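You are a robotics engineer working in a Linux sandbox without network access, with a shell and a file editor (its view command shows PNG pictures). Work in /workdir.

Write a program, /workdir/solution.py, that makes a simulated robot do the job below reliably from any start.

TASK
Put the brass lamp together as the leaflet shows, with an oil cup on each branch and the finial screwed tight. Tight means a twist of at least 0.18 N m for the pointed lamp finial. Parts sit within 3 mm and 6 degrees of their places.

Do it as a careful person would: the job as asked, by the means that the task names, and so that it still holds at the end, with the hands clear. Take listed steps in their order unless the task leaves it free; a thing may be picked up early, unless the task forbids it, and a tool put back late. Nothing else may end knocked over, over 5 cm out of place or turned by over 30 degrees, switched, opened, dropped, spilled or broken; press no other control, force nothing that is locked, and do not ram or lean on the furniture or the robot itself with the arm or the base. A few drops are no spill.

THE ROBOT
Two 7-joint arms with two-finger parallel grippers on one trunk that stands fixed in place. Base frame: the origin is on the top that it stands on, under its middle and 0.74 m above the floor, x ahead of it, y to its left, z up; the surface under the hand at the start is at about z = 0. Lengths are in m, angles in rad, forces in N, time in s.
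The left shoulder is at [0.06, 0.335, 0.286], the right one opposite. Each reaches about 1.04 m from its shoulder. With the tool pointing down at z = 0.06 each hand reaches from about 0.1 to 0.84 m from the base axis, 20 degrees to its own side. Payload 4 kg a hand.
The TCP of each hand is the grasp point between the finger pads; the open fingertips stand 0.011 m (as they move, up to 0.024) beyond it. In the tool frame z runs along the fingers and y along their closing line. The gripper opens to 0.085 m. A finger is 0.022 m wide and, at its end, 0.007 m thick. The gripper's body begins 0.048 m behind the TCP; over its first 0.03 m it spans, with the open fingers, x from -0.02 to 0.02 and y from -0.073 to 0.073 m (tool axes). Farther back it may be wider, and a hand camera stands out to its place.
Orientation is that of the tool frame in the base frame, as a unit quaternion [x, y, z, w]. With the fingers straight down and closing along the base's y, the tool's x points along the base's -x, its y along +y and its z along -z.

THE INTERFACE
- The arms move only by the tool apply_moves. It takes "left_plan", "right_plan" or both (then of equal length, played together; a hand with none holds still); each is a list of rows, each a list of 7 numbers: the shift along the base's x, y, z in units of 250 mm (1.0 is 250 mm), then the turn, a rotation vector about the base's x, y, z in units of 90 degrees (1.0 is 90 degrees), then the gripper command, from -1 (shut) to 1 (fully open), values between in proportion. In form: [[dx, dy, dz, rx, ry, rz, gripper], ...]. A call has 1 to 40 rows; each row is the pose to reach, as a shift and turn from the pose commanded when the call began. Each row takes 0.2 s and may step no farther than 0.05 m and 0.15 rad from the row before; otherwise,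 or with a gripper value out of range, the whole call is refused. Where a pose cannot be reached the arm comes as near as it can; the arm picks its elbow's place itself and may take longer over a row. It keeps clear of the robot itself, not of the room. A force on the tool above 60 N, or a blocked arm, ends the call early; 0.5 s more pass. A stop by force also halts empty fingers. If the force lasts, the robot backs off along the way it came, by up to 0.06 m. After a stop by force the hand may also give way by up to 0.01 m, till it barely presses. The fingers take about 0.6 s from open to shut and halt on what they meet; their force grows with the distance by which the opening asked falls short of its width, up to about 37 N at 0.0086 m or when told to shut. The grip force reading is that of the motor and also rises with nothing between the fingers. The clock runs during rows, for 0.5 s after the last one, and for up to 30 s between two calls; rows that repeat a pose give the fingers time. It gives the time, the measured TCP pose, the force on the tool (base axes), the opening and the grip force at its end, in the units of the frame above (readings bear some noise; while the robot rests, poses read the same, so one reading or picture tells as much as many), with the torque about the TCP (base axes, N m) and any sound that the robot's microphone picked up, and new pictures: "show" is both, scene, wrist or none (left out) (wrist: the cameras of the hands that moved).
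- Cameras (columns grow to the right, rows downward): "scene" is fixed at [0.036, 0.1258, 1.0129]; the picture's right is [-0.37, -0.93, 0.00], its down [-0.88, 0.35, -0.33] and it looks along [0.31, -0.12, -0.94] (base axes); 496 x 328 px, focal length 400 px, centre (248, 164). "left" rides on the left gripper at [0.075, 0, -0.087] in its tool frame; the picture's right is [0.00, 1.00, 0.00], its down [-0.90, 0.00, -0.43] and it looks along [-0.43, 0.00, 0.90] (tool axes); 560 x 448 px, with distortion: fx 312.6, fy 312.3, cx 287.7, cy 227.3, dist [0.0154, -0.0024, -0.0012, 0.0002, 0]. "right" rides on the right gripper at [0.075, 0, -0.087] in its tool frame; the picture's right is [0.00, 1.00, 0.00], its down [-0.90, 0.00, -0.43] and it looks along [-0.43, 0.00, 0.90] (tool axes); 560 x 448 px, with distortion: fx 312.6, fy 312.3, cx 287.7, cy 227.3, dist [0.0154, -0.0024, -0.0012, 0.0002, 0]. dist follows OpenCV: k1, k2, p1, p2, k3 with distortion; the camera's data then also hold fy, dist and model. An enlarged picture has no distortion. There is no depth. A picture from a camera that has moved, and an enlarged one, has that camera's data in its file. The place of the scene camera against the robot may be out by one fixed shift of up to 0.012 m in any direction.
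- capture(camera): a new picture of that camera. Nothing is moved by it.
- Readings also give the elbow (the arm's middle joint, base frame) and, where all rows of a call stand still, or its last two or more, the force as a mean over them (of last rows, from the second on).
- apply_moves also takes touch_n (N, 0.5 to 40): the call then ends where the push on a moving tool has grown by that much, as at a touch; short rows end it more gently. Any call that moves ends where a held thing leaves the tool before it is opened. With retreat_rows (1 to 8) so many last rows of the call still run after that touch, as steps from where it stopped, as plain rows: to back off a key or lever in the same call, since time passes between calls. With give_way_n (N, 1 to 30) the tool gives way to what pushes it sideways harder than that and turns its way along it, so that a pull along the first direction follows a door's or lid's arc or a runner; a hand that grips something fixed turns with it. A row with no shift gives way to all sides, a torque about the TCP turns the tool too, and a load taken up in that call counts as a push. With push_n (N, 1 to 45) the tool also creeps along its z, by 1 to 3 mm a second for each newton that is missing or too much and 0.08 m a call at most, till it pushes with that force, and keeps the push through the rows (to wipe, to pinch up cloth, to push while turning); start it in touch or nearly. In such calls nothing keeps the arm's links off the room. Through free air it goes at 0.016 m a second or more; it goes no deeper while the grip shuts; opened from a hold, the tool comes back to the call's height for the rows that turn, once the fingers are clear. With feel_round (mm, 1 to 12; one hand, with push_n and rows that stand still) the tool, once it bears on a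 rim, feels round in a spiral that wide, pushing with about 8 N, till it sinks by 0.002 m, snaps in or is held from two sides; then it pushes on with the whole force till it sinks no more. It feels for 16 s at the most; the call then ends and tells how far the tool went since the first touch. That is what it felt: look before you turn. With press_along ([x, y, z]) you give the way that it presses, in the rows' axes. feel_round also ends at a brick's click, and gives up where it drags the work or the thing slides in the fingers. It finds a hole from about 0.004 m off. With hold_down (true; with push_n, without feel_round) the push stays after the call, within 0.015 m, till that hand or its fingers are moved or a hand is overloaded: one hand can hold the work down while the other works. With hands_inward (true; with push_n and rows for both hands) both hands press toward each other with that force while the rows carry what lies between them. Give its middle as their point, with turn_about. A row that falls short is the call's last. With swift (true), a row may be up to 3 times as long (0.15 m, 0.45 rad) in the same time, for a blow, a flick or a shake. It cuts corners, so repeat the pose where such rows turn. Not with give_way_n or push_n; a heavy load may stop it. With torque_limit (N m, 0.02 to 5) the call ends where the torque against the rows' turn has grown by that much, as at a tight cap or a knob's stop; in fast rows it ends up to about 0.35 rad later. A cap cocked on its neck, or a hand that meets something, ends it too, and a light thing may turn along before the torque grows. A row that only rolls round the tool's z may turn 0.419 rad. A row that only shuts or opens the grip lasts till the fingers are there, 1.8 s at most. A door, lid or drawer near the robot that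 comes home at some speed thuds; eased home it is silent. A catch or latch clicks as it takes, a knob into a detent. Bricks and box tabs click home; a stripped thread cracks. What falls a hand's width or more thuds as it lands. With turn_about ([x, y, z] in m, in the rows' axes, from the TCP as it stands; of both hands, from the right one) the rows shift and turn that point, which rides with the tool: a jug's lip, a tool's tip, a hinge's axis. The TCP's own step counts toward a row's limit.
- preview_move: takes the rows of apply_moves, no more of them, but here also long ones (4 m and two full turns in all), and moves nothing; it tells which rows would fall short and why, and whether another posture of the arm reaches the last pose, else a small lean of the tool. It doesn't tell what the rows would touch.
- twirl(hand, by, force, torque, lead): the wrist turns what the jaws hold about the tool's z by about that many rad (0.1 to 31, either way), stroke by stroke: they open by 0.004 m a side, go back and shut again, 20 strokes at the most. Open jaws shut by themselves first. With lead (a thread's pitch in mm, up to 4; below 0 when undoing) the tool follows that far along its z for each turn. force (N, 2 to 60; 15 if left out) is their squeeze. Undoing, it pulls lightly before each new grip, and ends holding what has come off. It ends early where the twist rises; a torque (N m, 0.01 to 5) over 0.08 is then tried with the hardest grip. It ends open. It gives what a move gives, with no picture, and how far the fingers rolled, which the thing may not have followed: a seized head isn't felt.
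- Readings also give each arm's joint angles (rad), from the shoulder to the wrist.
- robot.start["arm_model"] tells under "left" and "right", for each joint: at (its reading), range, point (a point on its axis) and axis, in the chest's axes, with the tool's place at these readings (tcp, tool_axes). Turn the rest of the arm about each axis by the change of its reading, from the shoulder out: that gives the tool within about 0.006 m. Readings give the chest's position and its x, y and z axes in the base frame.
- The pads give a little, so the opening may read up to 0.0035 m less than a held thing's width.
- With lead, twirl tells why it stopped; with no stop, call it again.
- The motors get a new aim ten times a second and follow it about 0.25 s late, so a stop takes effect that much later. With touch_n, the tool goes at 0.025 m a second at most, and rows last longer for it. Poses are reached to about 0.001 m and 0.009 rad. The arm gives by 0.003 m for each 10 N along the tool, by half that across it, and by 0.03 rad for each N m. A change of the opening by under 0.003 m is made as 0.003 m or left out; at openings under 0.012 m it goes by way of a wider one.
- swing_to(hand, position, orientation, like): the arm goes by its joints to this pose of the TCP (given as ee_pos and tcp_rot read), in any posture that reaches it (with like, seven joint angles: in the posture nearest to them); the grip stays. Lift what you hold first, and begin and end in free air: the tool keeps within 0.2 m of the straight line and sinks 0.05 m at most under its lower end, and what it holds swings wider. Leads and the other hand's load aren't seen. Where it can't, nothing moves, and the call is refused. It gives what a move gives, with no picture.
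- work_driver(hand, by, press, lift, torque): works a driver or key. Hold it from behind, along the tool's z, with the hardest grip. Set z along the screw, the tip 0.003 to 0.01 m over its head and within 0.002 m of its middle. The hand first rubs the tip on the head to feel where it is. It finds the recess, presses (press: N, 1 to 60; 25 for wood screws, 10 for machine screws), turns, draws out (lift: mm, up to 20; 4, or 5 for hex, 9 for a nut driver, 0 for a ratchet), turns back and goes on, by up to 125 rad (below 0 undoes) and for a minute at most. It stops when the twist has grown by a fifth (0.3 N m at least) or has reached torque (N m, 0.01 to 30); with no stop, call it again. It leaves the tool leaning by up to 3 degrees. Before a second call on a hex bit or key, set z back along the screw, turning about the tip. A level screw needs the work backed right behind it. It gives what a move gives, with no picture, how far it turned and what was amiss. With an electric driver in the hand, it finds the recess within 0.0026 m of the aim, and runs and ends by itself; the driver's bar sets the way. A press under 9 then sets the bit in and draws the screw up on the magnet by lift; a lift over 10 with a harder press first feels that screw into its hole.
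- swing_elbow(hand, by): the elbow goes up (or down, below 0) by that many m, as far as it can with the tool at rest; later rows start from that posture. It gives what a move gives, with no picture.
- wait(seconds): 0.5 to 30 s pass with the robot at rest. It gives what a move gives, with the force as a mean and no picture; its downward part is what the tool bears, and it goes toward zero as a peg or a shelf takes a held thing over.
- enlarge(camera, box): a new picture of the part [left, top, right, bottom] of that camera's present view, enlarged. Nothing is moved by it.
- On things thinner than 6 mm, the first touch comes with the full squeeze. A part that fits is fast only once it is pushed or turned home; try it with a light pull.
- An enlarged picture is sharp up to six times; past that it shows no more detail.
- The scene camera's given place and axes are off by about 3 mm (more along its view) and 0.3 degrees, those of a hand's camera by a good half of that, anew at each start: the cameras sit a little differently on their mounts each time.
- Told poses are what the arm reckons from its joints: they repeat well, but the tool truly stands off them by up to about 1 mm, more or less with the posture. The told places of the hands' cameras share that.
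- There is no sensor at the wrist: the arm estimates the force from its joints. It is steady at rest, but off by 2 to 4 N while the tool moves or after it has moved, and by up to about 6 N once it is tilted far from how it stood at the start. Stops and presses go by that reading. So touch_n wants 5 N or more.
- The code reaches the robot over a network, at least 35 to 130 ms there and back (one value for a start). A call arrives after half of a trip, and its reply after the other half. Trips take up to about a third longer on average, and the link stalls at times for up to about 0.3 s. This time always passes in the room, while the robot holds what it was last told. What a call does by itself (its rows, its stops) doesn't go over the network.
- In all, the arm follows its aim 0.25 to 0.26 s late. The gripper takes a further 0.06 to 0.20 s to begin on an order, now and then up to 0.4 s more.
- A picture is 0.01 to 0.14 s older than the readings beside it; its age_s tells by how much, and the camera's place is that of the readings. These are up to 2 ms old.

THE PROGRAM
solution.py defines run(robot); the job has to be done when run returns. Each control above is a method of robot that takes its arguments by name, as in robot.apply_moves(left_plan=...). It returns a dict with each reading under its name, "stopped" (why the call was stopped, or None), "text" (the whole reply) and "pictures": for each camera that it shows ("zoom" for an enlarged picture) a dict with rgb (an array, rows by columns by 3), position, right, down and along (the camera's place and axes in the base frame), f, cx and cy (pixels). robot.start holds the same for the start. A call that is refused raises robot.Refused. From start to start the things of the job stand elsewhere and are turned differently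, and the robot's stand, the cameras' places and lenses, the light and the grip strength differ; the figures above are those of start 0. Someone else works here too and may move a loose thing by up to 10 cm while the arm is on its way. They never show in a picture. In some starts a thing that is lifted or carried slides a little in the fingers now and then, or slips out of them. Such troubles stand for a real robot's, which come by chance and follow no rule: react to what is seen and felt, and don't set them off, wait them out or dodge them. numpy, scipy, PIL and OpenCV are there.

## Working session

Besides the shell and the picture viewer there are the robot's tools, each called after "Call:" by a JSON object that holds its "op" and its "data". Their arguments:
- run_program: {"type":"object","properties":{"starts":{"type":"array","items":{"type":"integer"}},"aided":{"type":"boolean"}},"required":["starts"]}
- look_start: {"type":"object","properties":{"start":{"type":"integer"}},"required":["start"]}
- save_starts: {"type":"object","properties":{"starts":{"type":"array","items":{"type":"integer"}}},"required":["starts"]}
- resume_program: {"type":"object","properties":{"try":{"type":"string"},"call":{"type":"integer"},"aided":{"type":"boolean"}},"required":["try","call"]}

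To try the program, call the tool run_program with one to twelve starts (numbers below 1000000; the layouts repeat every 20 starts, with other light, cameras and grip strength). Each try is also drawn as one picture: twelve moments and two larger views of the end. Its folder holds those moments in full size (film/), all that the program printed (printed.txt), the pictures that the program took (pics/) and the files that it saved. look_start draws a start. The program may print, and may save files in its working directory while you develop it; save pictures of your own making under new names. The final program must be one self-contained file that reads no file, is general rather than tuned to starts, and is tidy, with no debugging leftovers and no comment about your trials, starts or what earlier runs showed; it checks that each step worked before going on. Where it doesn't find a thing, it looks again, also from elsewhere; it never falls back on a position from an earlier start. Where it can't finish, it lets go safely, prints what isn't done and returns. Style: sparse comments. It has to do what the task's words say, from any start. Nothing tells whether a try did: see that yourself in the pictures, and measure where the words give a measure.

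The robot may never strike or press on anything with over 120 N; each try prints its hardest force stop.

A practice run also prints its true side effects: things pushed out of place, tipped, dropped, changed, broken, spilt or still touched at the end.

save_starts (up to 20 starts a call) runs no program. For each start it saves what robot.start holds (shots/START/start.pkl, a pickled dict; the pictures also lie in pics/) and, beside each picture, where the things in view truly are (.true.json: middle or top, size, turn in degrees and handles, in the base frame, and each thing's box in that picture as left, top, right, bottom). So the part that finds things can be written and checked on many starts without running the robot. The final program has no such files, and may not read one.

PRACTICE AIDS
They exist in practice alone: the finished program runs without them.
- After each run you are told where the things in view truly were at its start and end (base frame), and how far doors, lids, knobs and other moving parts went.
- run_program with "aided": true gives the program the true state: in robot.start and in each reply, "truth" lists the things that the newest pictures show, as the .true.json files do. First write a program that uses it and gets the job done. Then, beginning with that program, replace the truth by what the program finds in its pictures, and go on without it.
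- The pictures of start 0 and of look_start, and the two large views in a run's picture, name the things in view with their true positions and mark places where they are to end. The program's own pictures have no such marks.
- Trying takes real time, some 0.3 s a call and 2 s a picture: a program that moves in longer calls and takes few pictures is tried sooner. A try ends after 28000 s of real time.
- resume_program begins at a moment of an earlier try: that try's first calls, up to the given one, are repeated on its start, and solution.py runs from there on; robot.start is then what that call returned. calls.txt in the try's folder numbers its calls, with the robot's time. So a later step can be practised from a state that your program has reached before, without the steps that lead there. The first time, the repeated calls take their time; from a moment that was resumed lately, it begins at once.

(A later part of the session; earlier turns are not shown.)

```bash
cd /workdir; ls; wc -l src/*.py dev/*.py; cat build.sh; cat src/a_geom.py src/b_parts.py
```

```text
build.sh
dev
pics
runs
shots
solution.py
src
start0
tmp
  166 src/a_geom.py
   51 src/b_parts.py
  214 src/c_vision.py
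  217 src/d_arm.py
   72 dev/bundle.py
  648 dev/core.py
   23 dev/dbg.py
   84 dev/lib0.py
 1475 total
#!/bin/sh
cd /workdir; cat src/*.py > dev/core.py
"""Assembles the brass lamp: thick stem, hub, five branches, five cups, slim stem, bowl, finial."""
import itertools

import cv2
import numpy as np
from scipy import ndimage
from scipy.spatial import cKDTree
from scipy.spatial.transform import Rotation

MM = 1e-3
DEG = np.pi / 180
HANDS = ("left", "right")
OTHER = {"left": "right", "right": "left"}
X, Y, Z = np.eye(3)


class Setback(Exception):
    """A step did not work; the caller may try it again."""


# ---------------------------------------------------------------- poses (4 x 4, stackable)

def shift(x=0.0, y=0.0, z=0.0):
    T = np.eye(4)
    T[:3, 3] = x, y, z
    return T


def turn(vector):
    vector = np.asarray(vector, float)
    T = np.tile(np.eye(4), vector.shape[:-1] + (1, 1))
    T[..., :3, :3] = Rotation.from_rotvec(vector.reshape(-1, 3)).as_matrix().reshape(T.shape[:-2] + (3, 3))
    return T


def spin(axis, angle):
    return turn(np.multiply.outer(angle, axis))


def inverse(T):
    return np.linalg.inv(T)


def carry(T, points):
    return points @ np.swapaxes(T[..., :3, :3], -1, -2) + (T[:3, 3] if T.ndim == 2 else T[..., None, :3, 3])


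def moved(T, offset):
    T = T.copy()
    T[..., :3, 3] += offset
    return T


def nudged(T, step):
    """T shifted by step[:3] and turned about its origin by step[3:], both in its own axes."""
    return T @ shift(*step[:3]) @ turn(step[3:])


def difference(A, B):
    D = inverse(A) @ B
    return np.r_[D[:3, 3], Rotation.from_matrix(D[:3, :3]).as_rotvec()]


def unit(v):
    return v / np.maximum(np.linalg.norm(v, axis=-1, keepdims=True), 1e-12)


def lean(T):
    return np.arccos(np.clip(T[..., 2, 2], -1, 1))


def heading(T):
    return np.arctan2(T[1, 0] - T[0, 1], T[0, 0] + T[1, 1])


def upright(T):
    return shift(*T[:3, 3]) @ spin(Z, heading(T))


def pointing(yaw, tilt):
    """Tool pointing down; its camera looks toward yaw, and the fingers lean that way by tilt."""
    return spin(Z, yaw) @ spin(Y, np.pi - np.asarray(tilt))


# ---------------------------------------------------------------- shapes (sizes in mm)

def loft(rings):
    """Closed mesh through rings of equally many points, which run anticlockwise."""
    rings = np.array(rings, float)
    count, n = rings.shape[:2]
    a = (np.arange(count - 1)[:, None] * n + np.arange(n)).ravel()
    b = a // n * n + (a + 1) % n
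    return rings.reshape(-1, 3), np.r_[np.c_[a, b, b + n], np.c_[a, b + n, a + n]]


def lathe(profile, n=36, at=(0, 0, 0), axis=Z):
    angle = np.arange(n) * 2 * np.pi / n
    points, faces = loft([np.c_[r * np.cos(angle), r * np.sin(angle), np.full(n, z)] for r, z in profile])
    return Rotation.align_vectors([axis], [Z])[0].apply(points) + at, faces


def prism(levels, at=(0, 0, 0), closed=True):
    """Rectangular levels (half x, half y, z), from below."""
    if closed:
        levels = [(0, 0, levels[0][2]), *levels, (0, 0, levels[-1][2])]
    points, faces = loft([[(x, y, z), (-x, y, z), (-x, -y, z), (x, -y, z)] for x, y, z in levels])
    return points + at, faces


def box(x0, x1, y0, y1, z0, z1):
    half = (x1 - x0) / 2, (y1 - y0) / 2
    return prism([(*half, z0), (*half, z1)], at=((x0 + x1) / 2, (y0 + y1) / 2, 0))


def tube(path, radius):
    pieces = []
    for (x0, z0), (x1, z1) in zip(path, path[1:]):
        along = np.array([x1 - x0, 0, z1 - z0])
        length = np.linalg.norm(along)
        arc = [(radius * np.cos(a), radius * np.sin(a)) for a in np.radians([0, 23, 46, 68, 90])]
        profile = [(r, -z) for r, z in arc[::-1]] + [(r, length + z) for r, z in arc]
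        pieces.append(lathe(profile, 14, (x0, 0, z0), along / length))
    return pieces


class Shape:
    """A union of meshes, with the edges that can show in a picture and points on its surface."""

    def __init__(self, *pieces, spacing=2.5):
        points, faces, base = [], [], 0
        for p, f in pieces:
            p, index = np.unique(np.round(p, 4) + 0.0, axis=0, return_inverse=True)
            points.append(p)
            faces.append(index.ravel()[f] + base)
            base += len(p)
        self.points, faces = np.vstack(points) * MM, np.vstack(faces)
        a, b, c = self.points[faces.T]
        normals = np.cross(b - a, c - a)
        area = np.linalg.norm(normals, axis=1) / 2
        keep = area > 1e-12
        self.faces, self.normals, area = faces[keep], unit(normals[keep]), area[keep]
        pairs = np.sort(self.faces[:, [0, 1, 1, 2, 2, 0]].reshape(-1, 2), axis=1)
        order = np.lexsort(pairs.T)
        twin = (pairs[order[1:]] == pairs[order[:-1]]).all(1)
        edges, sides = pairs[order[:-1][twin]], np.c_[order[:-1][twin], order[1:][twin]] // 3
        bend = (self.normals[sides[:, 0]] * self.normals[sides[:, 1]]).sum(1)
        real = bend < 0.99999
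        self.edges, self.sides, self.sharp = edges[real], sides[real], bend[real] < np.cos(33 * DEG)
        rng = np.random.default_rng(0)
        corners = self.points[self.faces[rng.choice(len(area), 12000, p=area / area.sum())]]
        cloud = np.r_[self.points, np.einsum("nk,nkd->nd", rng.dirichlet([1, 1, 1], len(corners)), corners)]
        self.cloud = cloud[np.unique(np.round(cloud / (spacing * MM)), axis=0, return_index=True)[1]]
        self.middle = (self.points.min(0) + self.points.max(0)) / 2
        self.radius = np.linalg.norm(self.points - self.middle, axis=1).max()

    def facing(self, eye):
        return ((eye - self.points[self.faces[:, 0]]) * self.normals).sum(1) > 0

    def landmarks(self, count):
        chosen, far = [], np.linalg.norm(self.cloud - self.middle, axis=1)
        for _ in range(count):
            chosen.append(self.cloud[far.argmax()])
            far = np.minimum(far, np.linalg.norm(self.cloud - chosen[-1], axis=1))
        return np.array(chosen)


def mirrored(half, height, bore):
    """Closed profile of a bored part whose upper half mirrors the lower."""
    half = [(bore, 1), (bore + 1, 0), *half]
    return half + [(r, height - z) for r, z in half[::-1]] + half[:1]


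def hub_pieces():
    pieces = [lathe(mirrored([(27.5, 0), (29, 1.5), (29, 7), (27.5, 8.5)], 20, 4.4), 40)]
    for k in range(5):
        points, faces = prism([(5.4, 3.4, 14), (5.4, 3.4, 20.05), (5.45, 3.45, 20.05)], (SLOT / MM, 0, 0), False)
        pieces.append((carry(spin(Z, k * 72 * DEG), points), faces[:, ::-1]))
    return pieces


SLOT = 20 * MM                       # radius of the hub's slots
DISC = np.array([66, 0, 11]) * MM    # a branch's cup seat, from the top of its tab
ROD_TOP = 194.5 * MM
TRAY_FLOOR = 4 * MM

SHAPES = {
    "foot": Shape(lathe([(0, 0), (64, 0), (64, 6), (58, 11), (42, 16), (30, 25), (16, 31), (19, 34), (17, 36),
                         (0, 36)], 48),
                  lathe([(0, 36), (3.75, 36), (3.75, 177.5), (3, 178.5), (3, 193), (2, 194.5), (0, 194.5)], 16),
                  spacing=4),
    "thick stem": Shape(lathe(mirrored([(16, 0), (16, 4), (10, 9), (10, 13), (17, 20), (19.7, 26)], 56, 4.3))),
    "hub": Shape(*hub_pieces()),
    "branch": Shape(prism([(4, 2, -19.5), (5, 3, -17.5), (5, 3, 0)]),
                    prism([(8.9, 3.9, 0), (9.5, 4.5, 0.6), (9.5, 4.5, 12.9), (8.9, 3.9, 13.5)], (5, 0, 0)),
                    *tube([(13, 7.5), (24, 15), (35, 12.5), (44, -4), (56, -9.7), (65.5, -4), (66, 3)], 4.4),
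                    lathe([(0, 7.5), (5, 7.5), (6.7, 14.5), (4.8, 21.5), (0, 21.5)], 20, (30, 0, 0)),
                    lathe([(0, 4), (5, 4), (12, 8), (12, 11), (3, 11), (3, 17.5), (1.6, 20.5), (0, 20.5)], 24,
                          (66, 0, 0)), spacing=2),
    "cup": Shape(lathe([(0, 9), (3.4, 9), (3.4, 1), (4.6, 0), (11.3, 0), (11.3, 2), (7.4, 5), (7.4, 9), (15, 13),
                        (19.5, 19), (20.5, 28), (19, 28), (17.5, 20), (13, 15), (0, 12)], 32)),
    "slim stem": Shape(lathe(mirrored([(11.5, 0), (11.5, 4), (9, 7), (9, 19), (11.5, 22), (12, 25)], 50, 4.3))),
    "bowl": Shape(lathe([(4.4, 1), (5.4, 0), (14, 0), (22, 4), (28, 11), (29.5, 20), (28, 20), (26, 12), (20, 6),
                         (10, 5), (10, 15), (9, 16), (4.4, 16), (4.4, 1)], 40)),
    "finial": Shape(lathe([(0, 10), (3, 10), (3, 1), (4, 0), (10.3, 0), (10.3, 4), (7.5, 7), (8.5, 14), (13.8, 19),
                           (14.7, 25), (14, 31), (2.5, 47.5), (1, 54), (0, 54)], 24)),
}


def turns(yaws, pitches, rolls):
    angles = np.array(list(itertools.product(yaws, pitches, rolls))) * DEG
    return spin(Z, angles[:, 0]) @ spin(Y, angles[:, 1]) @ spin(X, angles[:, 2])


BRANCH_TURNS = turns(range(0, 360, 12), range(-30, 31, 15), range(-180, 180, 20))
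LYING_TURNS = turns(range(0, 360, 10), (82, 98), [0])
```

```bash
cd /workdir; cat src/c_vision.py src/d_arm.py
```

```text
# ---------------------------------------------------------------- pictures

class View:
    """An undistorted picture. Camera axes: right, down, along. `hiding` holds (shape, pose) in the way."""

    def __init__(self, picture, hand, correction, hiding):
        self.told = np.eye(4)
        self.told[:3, :3] = Rotation.from_matrix(
            np.c_[picture["right"], picture["down"], picture["along"]]).as_matrix()
        self.told[:3, 3] = picture["position"]
        self.camera = self.told @ correction
        self.hand, self.hiding, self.rgb = hand, hiding, picture["rgb"]
        self.f, self.centre = picture["f"], np.array([picture["cx"], picture["cy"]]) - 0.5
        self.size = np.array(self.rgb.shape[1::-1])
        self.cache = {}

    def project(self, points):
        p = carry(inverse(self.camera), points)
        return p[..., :2] / np.maximum(p[..., 2:], 0.005) * self.f + self.centre, p[..., 2]

    def ray(self, pixel):
        return unit(self.camera[:3, :3] @ np.r_[(pixel - self.centre) / self.f, 1])

    def inside(self, pixels, border=0):
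        return ((pixels >= border) & (pixels <= self.size - 1 - border)).all(-1)

    def brass(self):
        """0 to 1 for each pixel: yellow beyond the wood's brown, or a glint next to that."""
        if "brass" not in self.cache:
            rgb = cv2.GaussianBlur(self.rgb.astype(np.float32), (0, 0), 0.7)
            r, g, b = np.log(rgb + 8).transpose(2, 0, 1)
            value = np.clip((1.6 * g - 0.6 * r - b - 0.35) / 0.35, 0, 1)
            glint = (rgb[..., 0] > 242) & (rgb[..., 1] > 232)
            labels, count = ndimage.label(glint)
            touching = np.bincount(labels[ndimage.binary_dilation(value > 0.5, iterations=2)], minlength=count + 1)
            value[glint & (touching[labels] > 0)] = 1
            self.cache["brass"] = value
        return self.cache["brass"]

    def slopes(self, kind, blur):
        if (kind, blur) not in self.cache:
            image = self.brass()[..., None] if kind == "brass" else np.sqrt(self.rgb / np.float32(255))
            image = cv2.GaussianBlur(image, (0, 0), blur)
            self.cache[kind, blur] = [cv2.Sobel(image, -1, *d, ksize=3) * np.float32(blur / 3.2)
                                      for d in ((1, 0), (0, 1))]
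        return self.cache[kind, blur]

    def cover(self, things):
        mask = np.zeros(self.size[::-1], np.uint8)
        for shape, pose in things:
            for corners in (self.triangles(shape, pose)[0] * 16).astype(np.int32):
                cv2.fillConvexPoly(mask, corners, 1, shift=4)
        return mask > 0

    def triangles(self, shape, pose):
        pixels, depth = self.project(carry(pose, shape.points))
        faces = shape.faces[shape.facing(carry(inverse(pose), self.camera[:3, 3]))]
        faces = faces[(depth[faces] > 0.01).all(1)]
        return pixels[faces], depth[faces]

    def hidden(self, points, things, slack=1.2 * MM):
        pixels, depth = self.project(points)
        hidden = np.zeros(len(points), bool)
        for shape, pose in things:
            corners, far = self.triangles(shape, pose)
            low, high = corners.min(1), corners.max(1)
            i, t = np.nonzero((pixels[:, :1] >= low[:, 0]) & (pixels[:, :1] <= high[:, 0])
                              & (pixels[:, 1:] >= low[:, 1]) & (pixels[:, 1:] <= high[:, 1]))
            d = corners[t] - pixels[i, None]
            e, g = np.roll(d, -1, 1), np.roll(d, -2, 1)
            share = e[..., 0] * g[..., 1] - e[..., 1] * g[..., 0]
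            share /= share.sum(1, keepdims=True) + 1e-12
            behind = (share / far[t]).sum(1) * (depth[i] - slack) > 1
            hidden[i[behind & (share > 1e-4).all(1)]] = True
        return hidden

    def outline(self, shape, pose, around, count=300):
        """Visible points on contours and creases, with the outward normal in the picture."""
        front = shape.facing(carry(inverse(pose), self.camera[:3, 3]))[shape.sides]
        contour = front[:, 0] != front[:, 1]
        chosen = contour | (shape.sharp & front.all(1))
        ends = shape.points[shape.edges[chosen]]
        pixels = self.project(carry(pose, ends))[0]
        length = np.linalg.norm(pixels[:, 1] - pixels[:, 0], axis=1) * self.inside(pixels, -self.size[0]).all(1)
        total = np.cumsum(length)
        marks = (np.arange(2 * count) + 0.5) * total[-1] / (2 * count)
        i = np.searchsorted(total, marks)
        part = ((total[i] - marks) / np.maximum(length[i], 1e-9))[:, None]
        local = ends[i, 0] * part + ends[i, 1] * (1 - part)
        points = carry(pose, local)
        at = self.project(points)[0]
        normal = unit(pixels[i, 1] - pixels[i, 0])[:, ::-1] * [1, -1]
        out = self.project(carry(pose, local + shape.normals[shape.sides[chosen][i]].sum(1) * 1e-4))[0] - at
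        normal *= np.where((out * normal).sum(1) < 0, -1, 1)[:, None]
        seen = self.inside(at, 4) & ~self.hidden(points, [(shape, pose), *around, *self.hiding])
        return local[seen], normal[seen], contour[chosen][i][seen]

    def edges_near(self, at, normal, reach, kind):
        """The strongest edges along each normal: offsets in pixels and confidences."""
        step = max(reach / 12, 0.75)
        offsets = np.arange(-14, 15) * step
        grid = (at[:, None] + offsets[:, None] * normal[:, None]).astype(np.float32)
        gx, gy = (cv2.remap(g, grid, None, cv2.INTER_LINEAR, borderMode=cv2.BORDER_REPLICATE).reshape(*grid.shape[:2], -1)
                  for g in self.slopes(kind, 2 ** (round(2 * np.log2(max(step, 1))) / 2)))
        nx, ny = normal.T[:, :, None, None]
        across, along = gx * nx + gy * ny, np.linalg.norm(gy * nx - gx * ny, axis=2)
        power = -0.4 * across[..., 0] if kind == "brass" else np.linalg.norm(across, axis=2)
        a, b, c = power[:, :-2], power[:, 1:-1], power[:, 2:]
        sure = np.maximum(b - (0.4 if kind == "brass" else 1.5) * along[:, 1:-1] - 0.015, 0) * ((b > a) & (b >= c))
        where = offsets[1:-1] + step * np.clip(0.5 * (a - c) / np.minimum(a - 2 * b + c, -1e-9), -0.5, 0.5)
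        best = np.argsort(-sure, axis=1)[:, :4]
        sure = np.take_along_axis(sure, best, 1)
        return np.take_along_axis(where, best, 1), sure / (sure + 0.08)


WIDE = (("brass", 8), ("brass", 4), ("brass", 2), ("colour", 1.5), ("colour", 0.8))
NEAR = (("colour", 3), ("colour", 2), ("colour", 1.2), ("colour", 0.8))


def spread(xyz, tilt, yaw):
    """Standard deviations of a pose in its own axes, from mm and degrees."""
    return np.r_[np.broadcast_to(xyz, 3) * MM, np.broadcast_to(tilt, 2) * DEG, yaw * DEG]


def measure(view, shape, pose, kind, reach, around=()):
    """Edges near the model's outline, in m at the model, and how the pose and the camera move that outline."""
    local, normal, contour = view.outline(shape, pose, around)
    if kind == "brass":
        local, normal = local[contour], normal[contour]
    if len(local) < 8:
        return None
    points = carry(pose, local)
    at, depth = view.project(points)
    scale = depth / view.f
    offsets, sure = view.edges_near(at, normal, reach / scale.mean(), kind)
    pull = np.c_[normal, -(normal * (at - view.centre)).sum(1) / view.f]
    own = pull @ view.camera[:3, :3].T @ pose[:3, :3]
    seen = carry(inverse(view.camera), points)
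    return offsets * scale[:, None], sure, np.c_[own, np.cross(local, own)], -np.c_[pull, np.cross(seen, pull)]


def settle(offsets, sure, slope, start, sigma, reach):
    """Robust Gauss-Newton step; `start` is the present departure from the prior with spread sigma."""
    step = np.zeros(len(sigma))
    for width in reach * np.array([0.6, 0.5, 0.4, 0.3, 0.25, 0.2, 0.2]):
        like = sure * np.exp(-0.5 * ((offsets - (slope @ step)[:, None]) / width) ** 2)
        like /= like.sum(1, keepdims=True) + 0.15
        weight = 0.1 / width ** 2
        normal = weight * slope.T @ (slope * like.sum(1)[:, None]) + np.diag(sigma ** -2.0)
        step = np.linalg.solve(normal, weight * slope.T @ (like * offsets).sum(1) - start / sigma ** 2)
    return step


def fit(views, shape, guess, sigma, stages=WIDE, around=(), start=None):
    """Fits the shape's edges to the views. Returns the pose and the share of its outline that is borne out."""
    pose, score = guess if start is None else start, 0.0
    for kind, reach in stages:
        found = [m for m in (measure(v, shape, pose, kind, reach * MM, around) for v in views) if m]
        if not found:
            return pose, 0.0
        offsets, sure, slope, _ = map(np.vstack, zip(*found))
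        step = settle(offsets, sure, slope, difference(guess, pose), sigma, reach * MM)
        pose = nudged(pose, step)
        miss = (offsets - (slope @ step)[:, None]) / (0.35 * reach * MM)
        score = (np.minimum(2 * sure, 1) * np.exp(-0.5 * miss ** 2)).max(1).mean()
    return pose, score


def sample(image, pixels):
    grid = pixels.reshape(-1, pixels.shape[-2], 2).astype(np.float32)
    values = cv2.remap(image, grid, None, cv2.INTER_LINEAR, borderMode=cv2.BORDER_REPLICATE)
    return values.reshape(pixels.shape[:-1] + image.shape[2:])


def search(views, shape, turns, centre, count):
    """The poses, of those turns, that bring the shape best inside the brass near centre."""
    marks = shape.landmarks(50)
    arms = carry(turns, marks - marks.mean(0))
    centres, fields = np.tile(centre, (len(turns), 1)), []
    for view in views:
        far = ndimage.distance_transform_edt(view.brass() < 0.5).astype(np.float32)
        far = cv2.GaussianBlur(far, (0, 0), 2)
        fields.append(np.dstack([far, *np.gradient(far)[::-1]]))
    for damping in (12, 6, 3, 2, 2, 2):
        normal, push, cost = damping * np.eye(3), 0, 0
        for view, field in zip(views, fields):
            pixels, depth = view.project(arms + centres[:, None])
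            values = sample(field, pixels) * view.inside(pixels)[..., None]
            far = values[..., 0] * depth / view.f
            slope = values[..., 1:] @ view.camera[:3, :2].T
            normal = normal + np.swapaxes(slope, 1, 2) @ slope
            push = push + (slope * far[..., None]).sum(1)
            cost = cost + np.minimum(far, 0.006).mean(1)
        centres = centres - np.linalg.solve(normal, push[..., None])[..., 0]
    poses = moved(turns @ shift(*-marks.mean(0)), centres)
    chosen = []
    for i in np.argsort(cost)[:200]:
        if len(chosen) < count and all(np.linalg.norm(difference(p, poses[i])[3:]) > 0.45 for p in chosen):
            chosen.append(poses[i])
    return chosen


def likeness(views, shape, pose):
    """How well the shape's silhouette matches the brass: 1 when it is full of it and none lies around."""
    total = []
    for view in views:
        cover, free = view.cover([(shape, pose)]), ~view.cover(view.hiding)
        width = 0.004 * view.f / view.project(pose[None, :3, 3])[1][0]
        ring = ~cover & (cv2.distanceTransform((~cover).astype(np.uint8), cv2.DIST_L2, 3) < width)
        if (cover & free).sum() > 50 and (ring & free).any():
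            total.append(view.brass()[cover & free].mean() - view.brass()[ring & free].mean())
    return np.mean(total) if total else 0.0


# ---------------------------------------------------------------- the arms

SHOULDER = {"left": np.array([0.06, 0.335, 0.286]), "right": np.array([0.06, -0.335, 0.286])}
SENSE = {"left": np.array([-1, 1, 1, 1, 1, 1, 1]), "right": np.array([1, 1, -1, 1, -1, 1, -1])}
UPPER, FORE, WRIST = 0.4208, 0.3143, 0.3095
LIMIT = np.array([3.054, 2.199, 3.054, 2.531, 3.054, 2.042, 3.054])
SWIVELS = np.linspace(-1.0, 1.0, 11)
LENS = shift(0.075, 0, -0.0875) @ spin(Y, -25.5 * DEG) @ spin(Z, np.pi / 2)
WIDEST = 0.085


def zyz(M):
    return np.stack([np.arctan2(M[..., 1, 2], M[..., 0, 2]), np.arccos(np.clip(M[..., 2, 2], -1, 1)),
                     np.arctan2(M[..., 2, 1], -M[..., 2, 0])], -1)


def wrap(angle):
    return (angle + np.pi) % (2 * np.pi) - np.pi


def postures(hand, tools):
    """Joint angles [..., posture, joint] for each swivel of the elbow and both bends of the wrist."""
    axes = tools[..., None, :3, :3]
    reach = tools[..., None, :3, 3] - WRIST * axes[..., 2] - SHOULDER[hand]
    far = np.linalg.norm(reach, axis=-1, keepdims=True)
    u = reach / far
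    up = unit(Z - u * u[..., 2:])
    out = up * np.cos(SWIVELS)[:, None] + np.cross(u, up) * np.sin(SWIVELS)[:, None]
    rise = np.arccos(np.clip((far ** 2 + UPPER ** 2 - FORE ** 2) / (2 * far * UPPER), -1, 1))
    bend = np.arccos(np.clip((far ** 2 - UPPER ** 2 - FORE ** 2) / (2 * UPPER * FORE), -1, 1))
    z, y = u * np.cos(rise) + out * np.sin(rise), np.cross(out, u)
    upper = np.stack([np.cross(y, z), y, z], -1)
    wrist = zyz(np.swapaxes(upper @ spin(Y, bend[..., 0])[..., :3, :3], -1, -2) @ (axes * [-1, -1, 1]))
    q = np.concatenate([zyz(upper), np.broadcast_to(bend, wrist.shape[:-1] + (1,)), wrist], -1)
    flipped = wrap(q * [1, 1, 1, 1, 1, -1, 1] + [0, 0, 0, 0, np.pi, 0, np.pi])
    return np.concatenate([q, flipped], -2) * SENSE[hand]


def skeleton(hand, q):
    """Elbow, wrist and tool pose at these joint angles."""
    t = q * SENSE[hand]
    elbow = shift(*SHOULDER[hand]) @ spin(Z, t[..., 0]) @ spin(Y, t[..., 1]) @ spin(Z, t[..., 2]) @ shift(z=UPPER)
    wrist = elbow @ spin(Y, t[..., 3]) @ shift(z=FORE)
    tool = wrist @ spin(Z, t[..., 4]) @ spin(Y, t[..., 5]) @ spin(Z, t[..., 6] + np.pi) @ shift(z=WRIST)
    return elbow[..., :3, 3], wrist[..., :3, 3], tool


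def strain(q):
    """Cost of a posture: it grows near joint limits and singular bends, and is infinite beyond."""
    room = np.concatenate([LIMIT - np.abs(q), q[..., 3:4] - 0.35, np.abs(q[..., 5:6]) - 0.12], -1)
    cost = (np.maximum(1 - room / 0.4, 0) ** 2).sum(-1) + 0.3 * np.maximum(q[..., 1] - 1.2, 0)
    return np.where(room.min(-1) > 0.06, cost, np.inf)


def path_postures(hand, paths):
    """For tool paths [..., step, 4, 4]: joint angles [..., step, posture, joint] and cost [..., posture]."""
    q = postures(hand, paths)
    cost = strain(q).max(-2) + 0.25 * np.tile(np.abs(SWIVELS), 2)
    jump = np.abs(np.diff(q, axis=-3)).max((-1, -3), initial=0)
    return q, np.where(jump < 1.5, cost, np.inf)


def arm_balls(hand, q):
    """Centres of balls of about 5 cm radius that fill the arm, from the shoulder to the gripper."""
    elbow, wrist, tool = skeleton(hand, q)
    joints = [np.broadcast_to(SHOULDER[hand], elbow.shape), elbow, wrist, carry(tool, -0.17 * Z[None])[..., 0, :]]
    return np.stack([a + (b - a) * s for a, b, n in zip(joints, joints[1:], (9, 7, 4))
                     for s in np.arange(1, n + 1) / n], -2)


def fingertip(gap):
    """How far the fingertips stand beyond the TCP."""
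    return np.sqrt(0.05715 ** 2 - (gap / 2 - 0.0053) ** 2) - 0.0327


def gripper_boxes(gap):
    """Boxes (x0, x1, y0, y1, z0, z1) in the tool frame; the first four are the fingers."""
    g, tip = gap / 2 / MM, fingertip(gap) / MM
    sided = [(11, g, g + 6.5, tip - 38, tip), (8.5, g + 6, g + 12.5, tip - 45, tip - 6.5),
             (15, g, g + 32, tip - 56, tip - 39), (20, 0.4 * g, 50 + 0.6 * g, -50, tip - 56)]
    boxes = [(-x, x, *sorted((s * y0, s * y1)), z0, z1) for x, y0, y1, z0, z1 in sided for s in (1, -1)]
    return MM * np.array(boxes + [(-20, 20, -63 - g / 4, 63 + g / 4, -97, -48), (-38, 38, -38, 38, -150, -96),
                                  (-56, -30, -17, 17, -120, -80), (36, 101, -17, 17, -126, -82),
                                  (-45, 82, -50, 50, -180, -142)])


def gripper_shape(gap):
    return Shape(*(box(*b) for b in gripper_boxes(gap)[:9] / MM), spacing=50)


def gripper_cloud(gap, spacing=0.006):
    clouds = []
    for b in gripper_boxes(gap):
        ticks = [np.linspace(a, c, int((c - a) / spacing) + 2) for a, c in b.reshape(3, 2)]
        grid = np.stack(np.meshgrid(*ticks), -1).reshape(-1, 3)
        clouds.append(grid[((grid == b[::2]) | (grid == b[1::2])).any(1)])
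    return np.vstack(clouds)


def gripper_room(tools, gap, cloud, boxes=slice(None), ground=True):
    """The gripper's least distance from the cloud and the table, up to 3 cm, for each tool pose."""
    flat, solid = tools.reshape(-1, 4, 4), gripper_boxes(gap)[boxes]
    middle, half = (solid[:, ::2] + solid[:, 1::2]) / 2, (solid[:, 1::2] - solid[:, ::2]) / 2
    room = np.full(len(flat), 0.03)
    if ground:
        room = np.minimum(room, (carry(flat, middle)[..., 2] - np.abs(flat[:, 2, :3]) @ half.T).min(1))
    if len(cloud):
        low, high = (middle - half).min(0) - 0.03, (middle + half).max(0) + 0.03
        for i, back in enumerate(inverse(flat)):
            local = carry(back, cloud)
            local = local[((local > low) & (local < high)).all(1)]
            if len(local):
                out = np.abs(local[:, None] - middle) - half
                room[i] = min(room[i], (np.linalg.norm(np.maximum(out, 0), axis=2) + np.minimum(out.max(2), 0)).min())
    return room.reshape(tools.shape[:-2])


def between(A, B, share):
    """Poses on the straight way from A to B."""
    step = np.multiply.outer(share, difference(A, B))
    T = A @ turn(step[..., 3:])
    return moved(T, step[..., :3] @ A[:3, :3].T)


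class Robot:
    """The robot's controls in terms of tool poses."""

    def __init__(self, link):
        self.link, self.reading = link, link.start
        self.opening = {h: min(self.gap(h), WIDEST) for h in HANDS}
        self.correction = {h: np.eye(4) for h in HANDS}

    def tool(self, hand):
        T = shift(*self.reading[hand + "_ee_pos"])
        T[:3, :3] = Rotation.from_quat(self.reading[hand + "_tcp_rot"]).as_matrix()
        return T

    def joints(self, hand):
        return np.array(self.reading[hand + "_joint angles"])

    def gap(self, hand):
        return self.reading[hand + "_finger_gap"]

    def force(self, hand):
        return np.array(self.reading[hand + "_ft_force"])

    def call(self, control, **arguments):
        try:
            self.reading = getattr(self.link, control)(**arguments)
        except self.link.Refused as refusal:
            raise Setback(f"{control} was refused: {refusal}") from None
        return self.reading["stopped"]

    def move(self, hand, *goals, opening=None, stride=0.04, rest=0, **options):
        """Goes straight through the goals. Returns why the call was stopped, or None."""
        if opening is not None:
            self.opening[hand] = min(opening, WIDEST)
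        start = last = self.tool(hand)
        poses = []
        for goal in goals or [start]:
            step = difference(last, goal)
            count = int(max(np.linalg.norm(step[:3]) / stride, np.linalg.norm(step[3:]) / 0.13)) + 1
            poses += list(between(last, goal, np.arange(1, count + 1) / count))
            last = goal
        poses += [last] * rest
        while poses:
            rows = [[*((T[:3, 3] - start[:3, 3]) / 0.25),
                     *(Rotation.from_matrix(T[:3, :3] @ start[:3, :3].T).as_rotvec() / (np.pi / 2)),
                     2 * self.opening[hand] / WIDEST - 1] for T in poses[:20]]
            stopped = self.call("apply_moves", **{hand + "_plan": np.array(rows).tolist()}, **options)
            if stopped:
                return stopped
            start, poses = poses[:20][-1], poses[20:]
        return None

    def go(self, hand, *goals, **options):
        stopped = self.move(hand, *goals, **options)
        miss = difference(self.tool(hand), goals[-1])
        if stopped or np.linalg.norm(miss[:3]) > 0.004 or np.linalg.norm(miss[3:]) > 0.04:
            raise Setback(f"the {hand} hand fell short of its goal ({stopped})")

    def grip(self, hand, opening):
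        self.move(hand, opening=opening, rest=2)
        return self.gap(hand)

    def swing(self, hand, goal, q):
        stopped = self.call("swing_to", hand=hand, position=goal[:3, 3].tolist(), like=q.tolist(),
                            orientation=Rotation.from_matrix(goal[:3, :3]).as_quat().tolist())
        if stopped:
            raise Setback(f"the {hand} arm was stopped on its way ({stopped})")

    def enlarge(self, hand, frame):
        picture = self.link.enlarge(camera=hand, box=[int(v) for v in frame])["pictures"]["zoom"]
        return View(picture, hand, self.correction[hand], [(gripper_shape(self.gap(hand)), self.tool(hand))])

    def look(self, hand, points, margin=0.008):
        """An enlarged picture of the points, or None when they are out of sight."""
        p = carry(inverse(self.tool(hand) @ LENS), points)
        lens = self.link.start["pictures"][hand]
        size = np.array(lens["rgb"].shape[1::-1])
        pixels = p[:, :2] / np.maximum(p[:, 2:], 0.01) * lens["f"] + [lens["cx"], lens["cy"]]
        pad = margin * lens["f"] / max(p[:, 2].mean(), 0.05)
        low, high = np.clip([pixels.min(0) - pad, pixels.max(0) + pad], 0, size)
        if (high - low).min() < 8:
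            return None
        half = size / 2 * np.clip(((high - low) / size).max(), 1 / 6, 1)
        centre = np.clip((low + high) / 2, half, size - half)
        return self.enlarge(hand, [*(centre - half), *(centre + half)])


def viewpoint(target, yaw, tilt, distance, aside=12 * DEG):
    """Tool pose whose camera sees the target at that distance, `aside` from the tool's z toward the fingers."""
    T = pointing(yaw, tilt)
    sight = np.array([-np.sin(aside), 0, np.cos(aside)]) * distance + LENS[:3, 3]
    return moved(T, target - T[..., :3, :3] @ sight)
```

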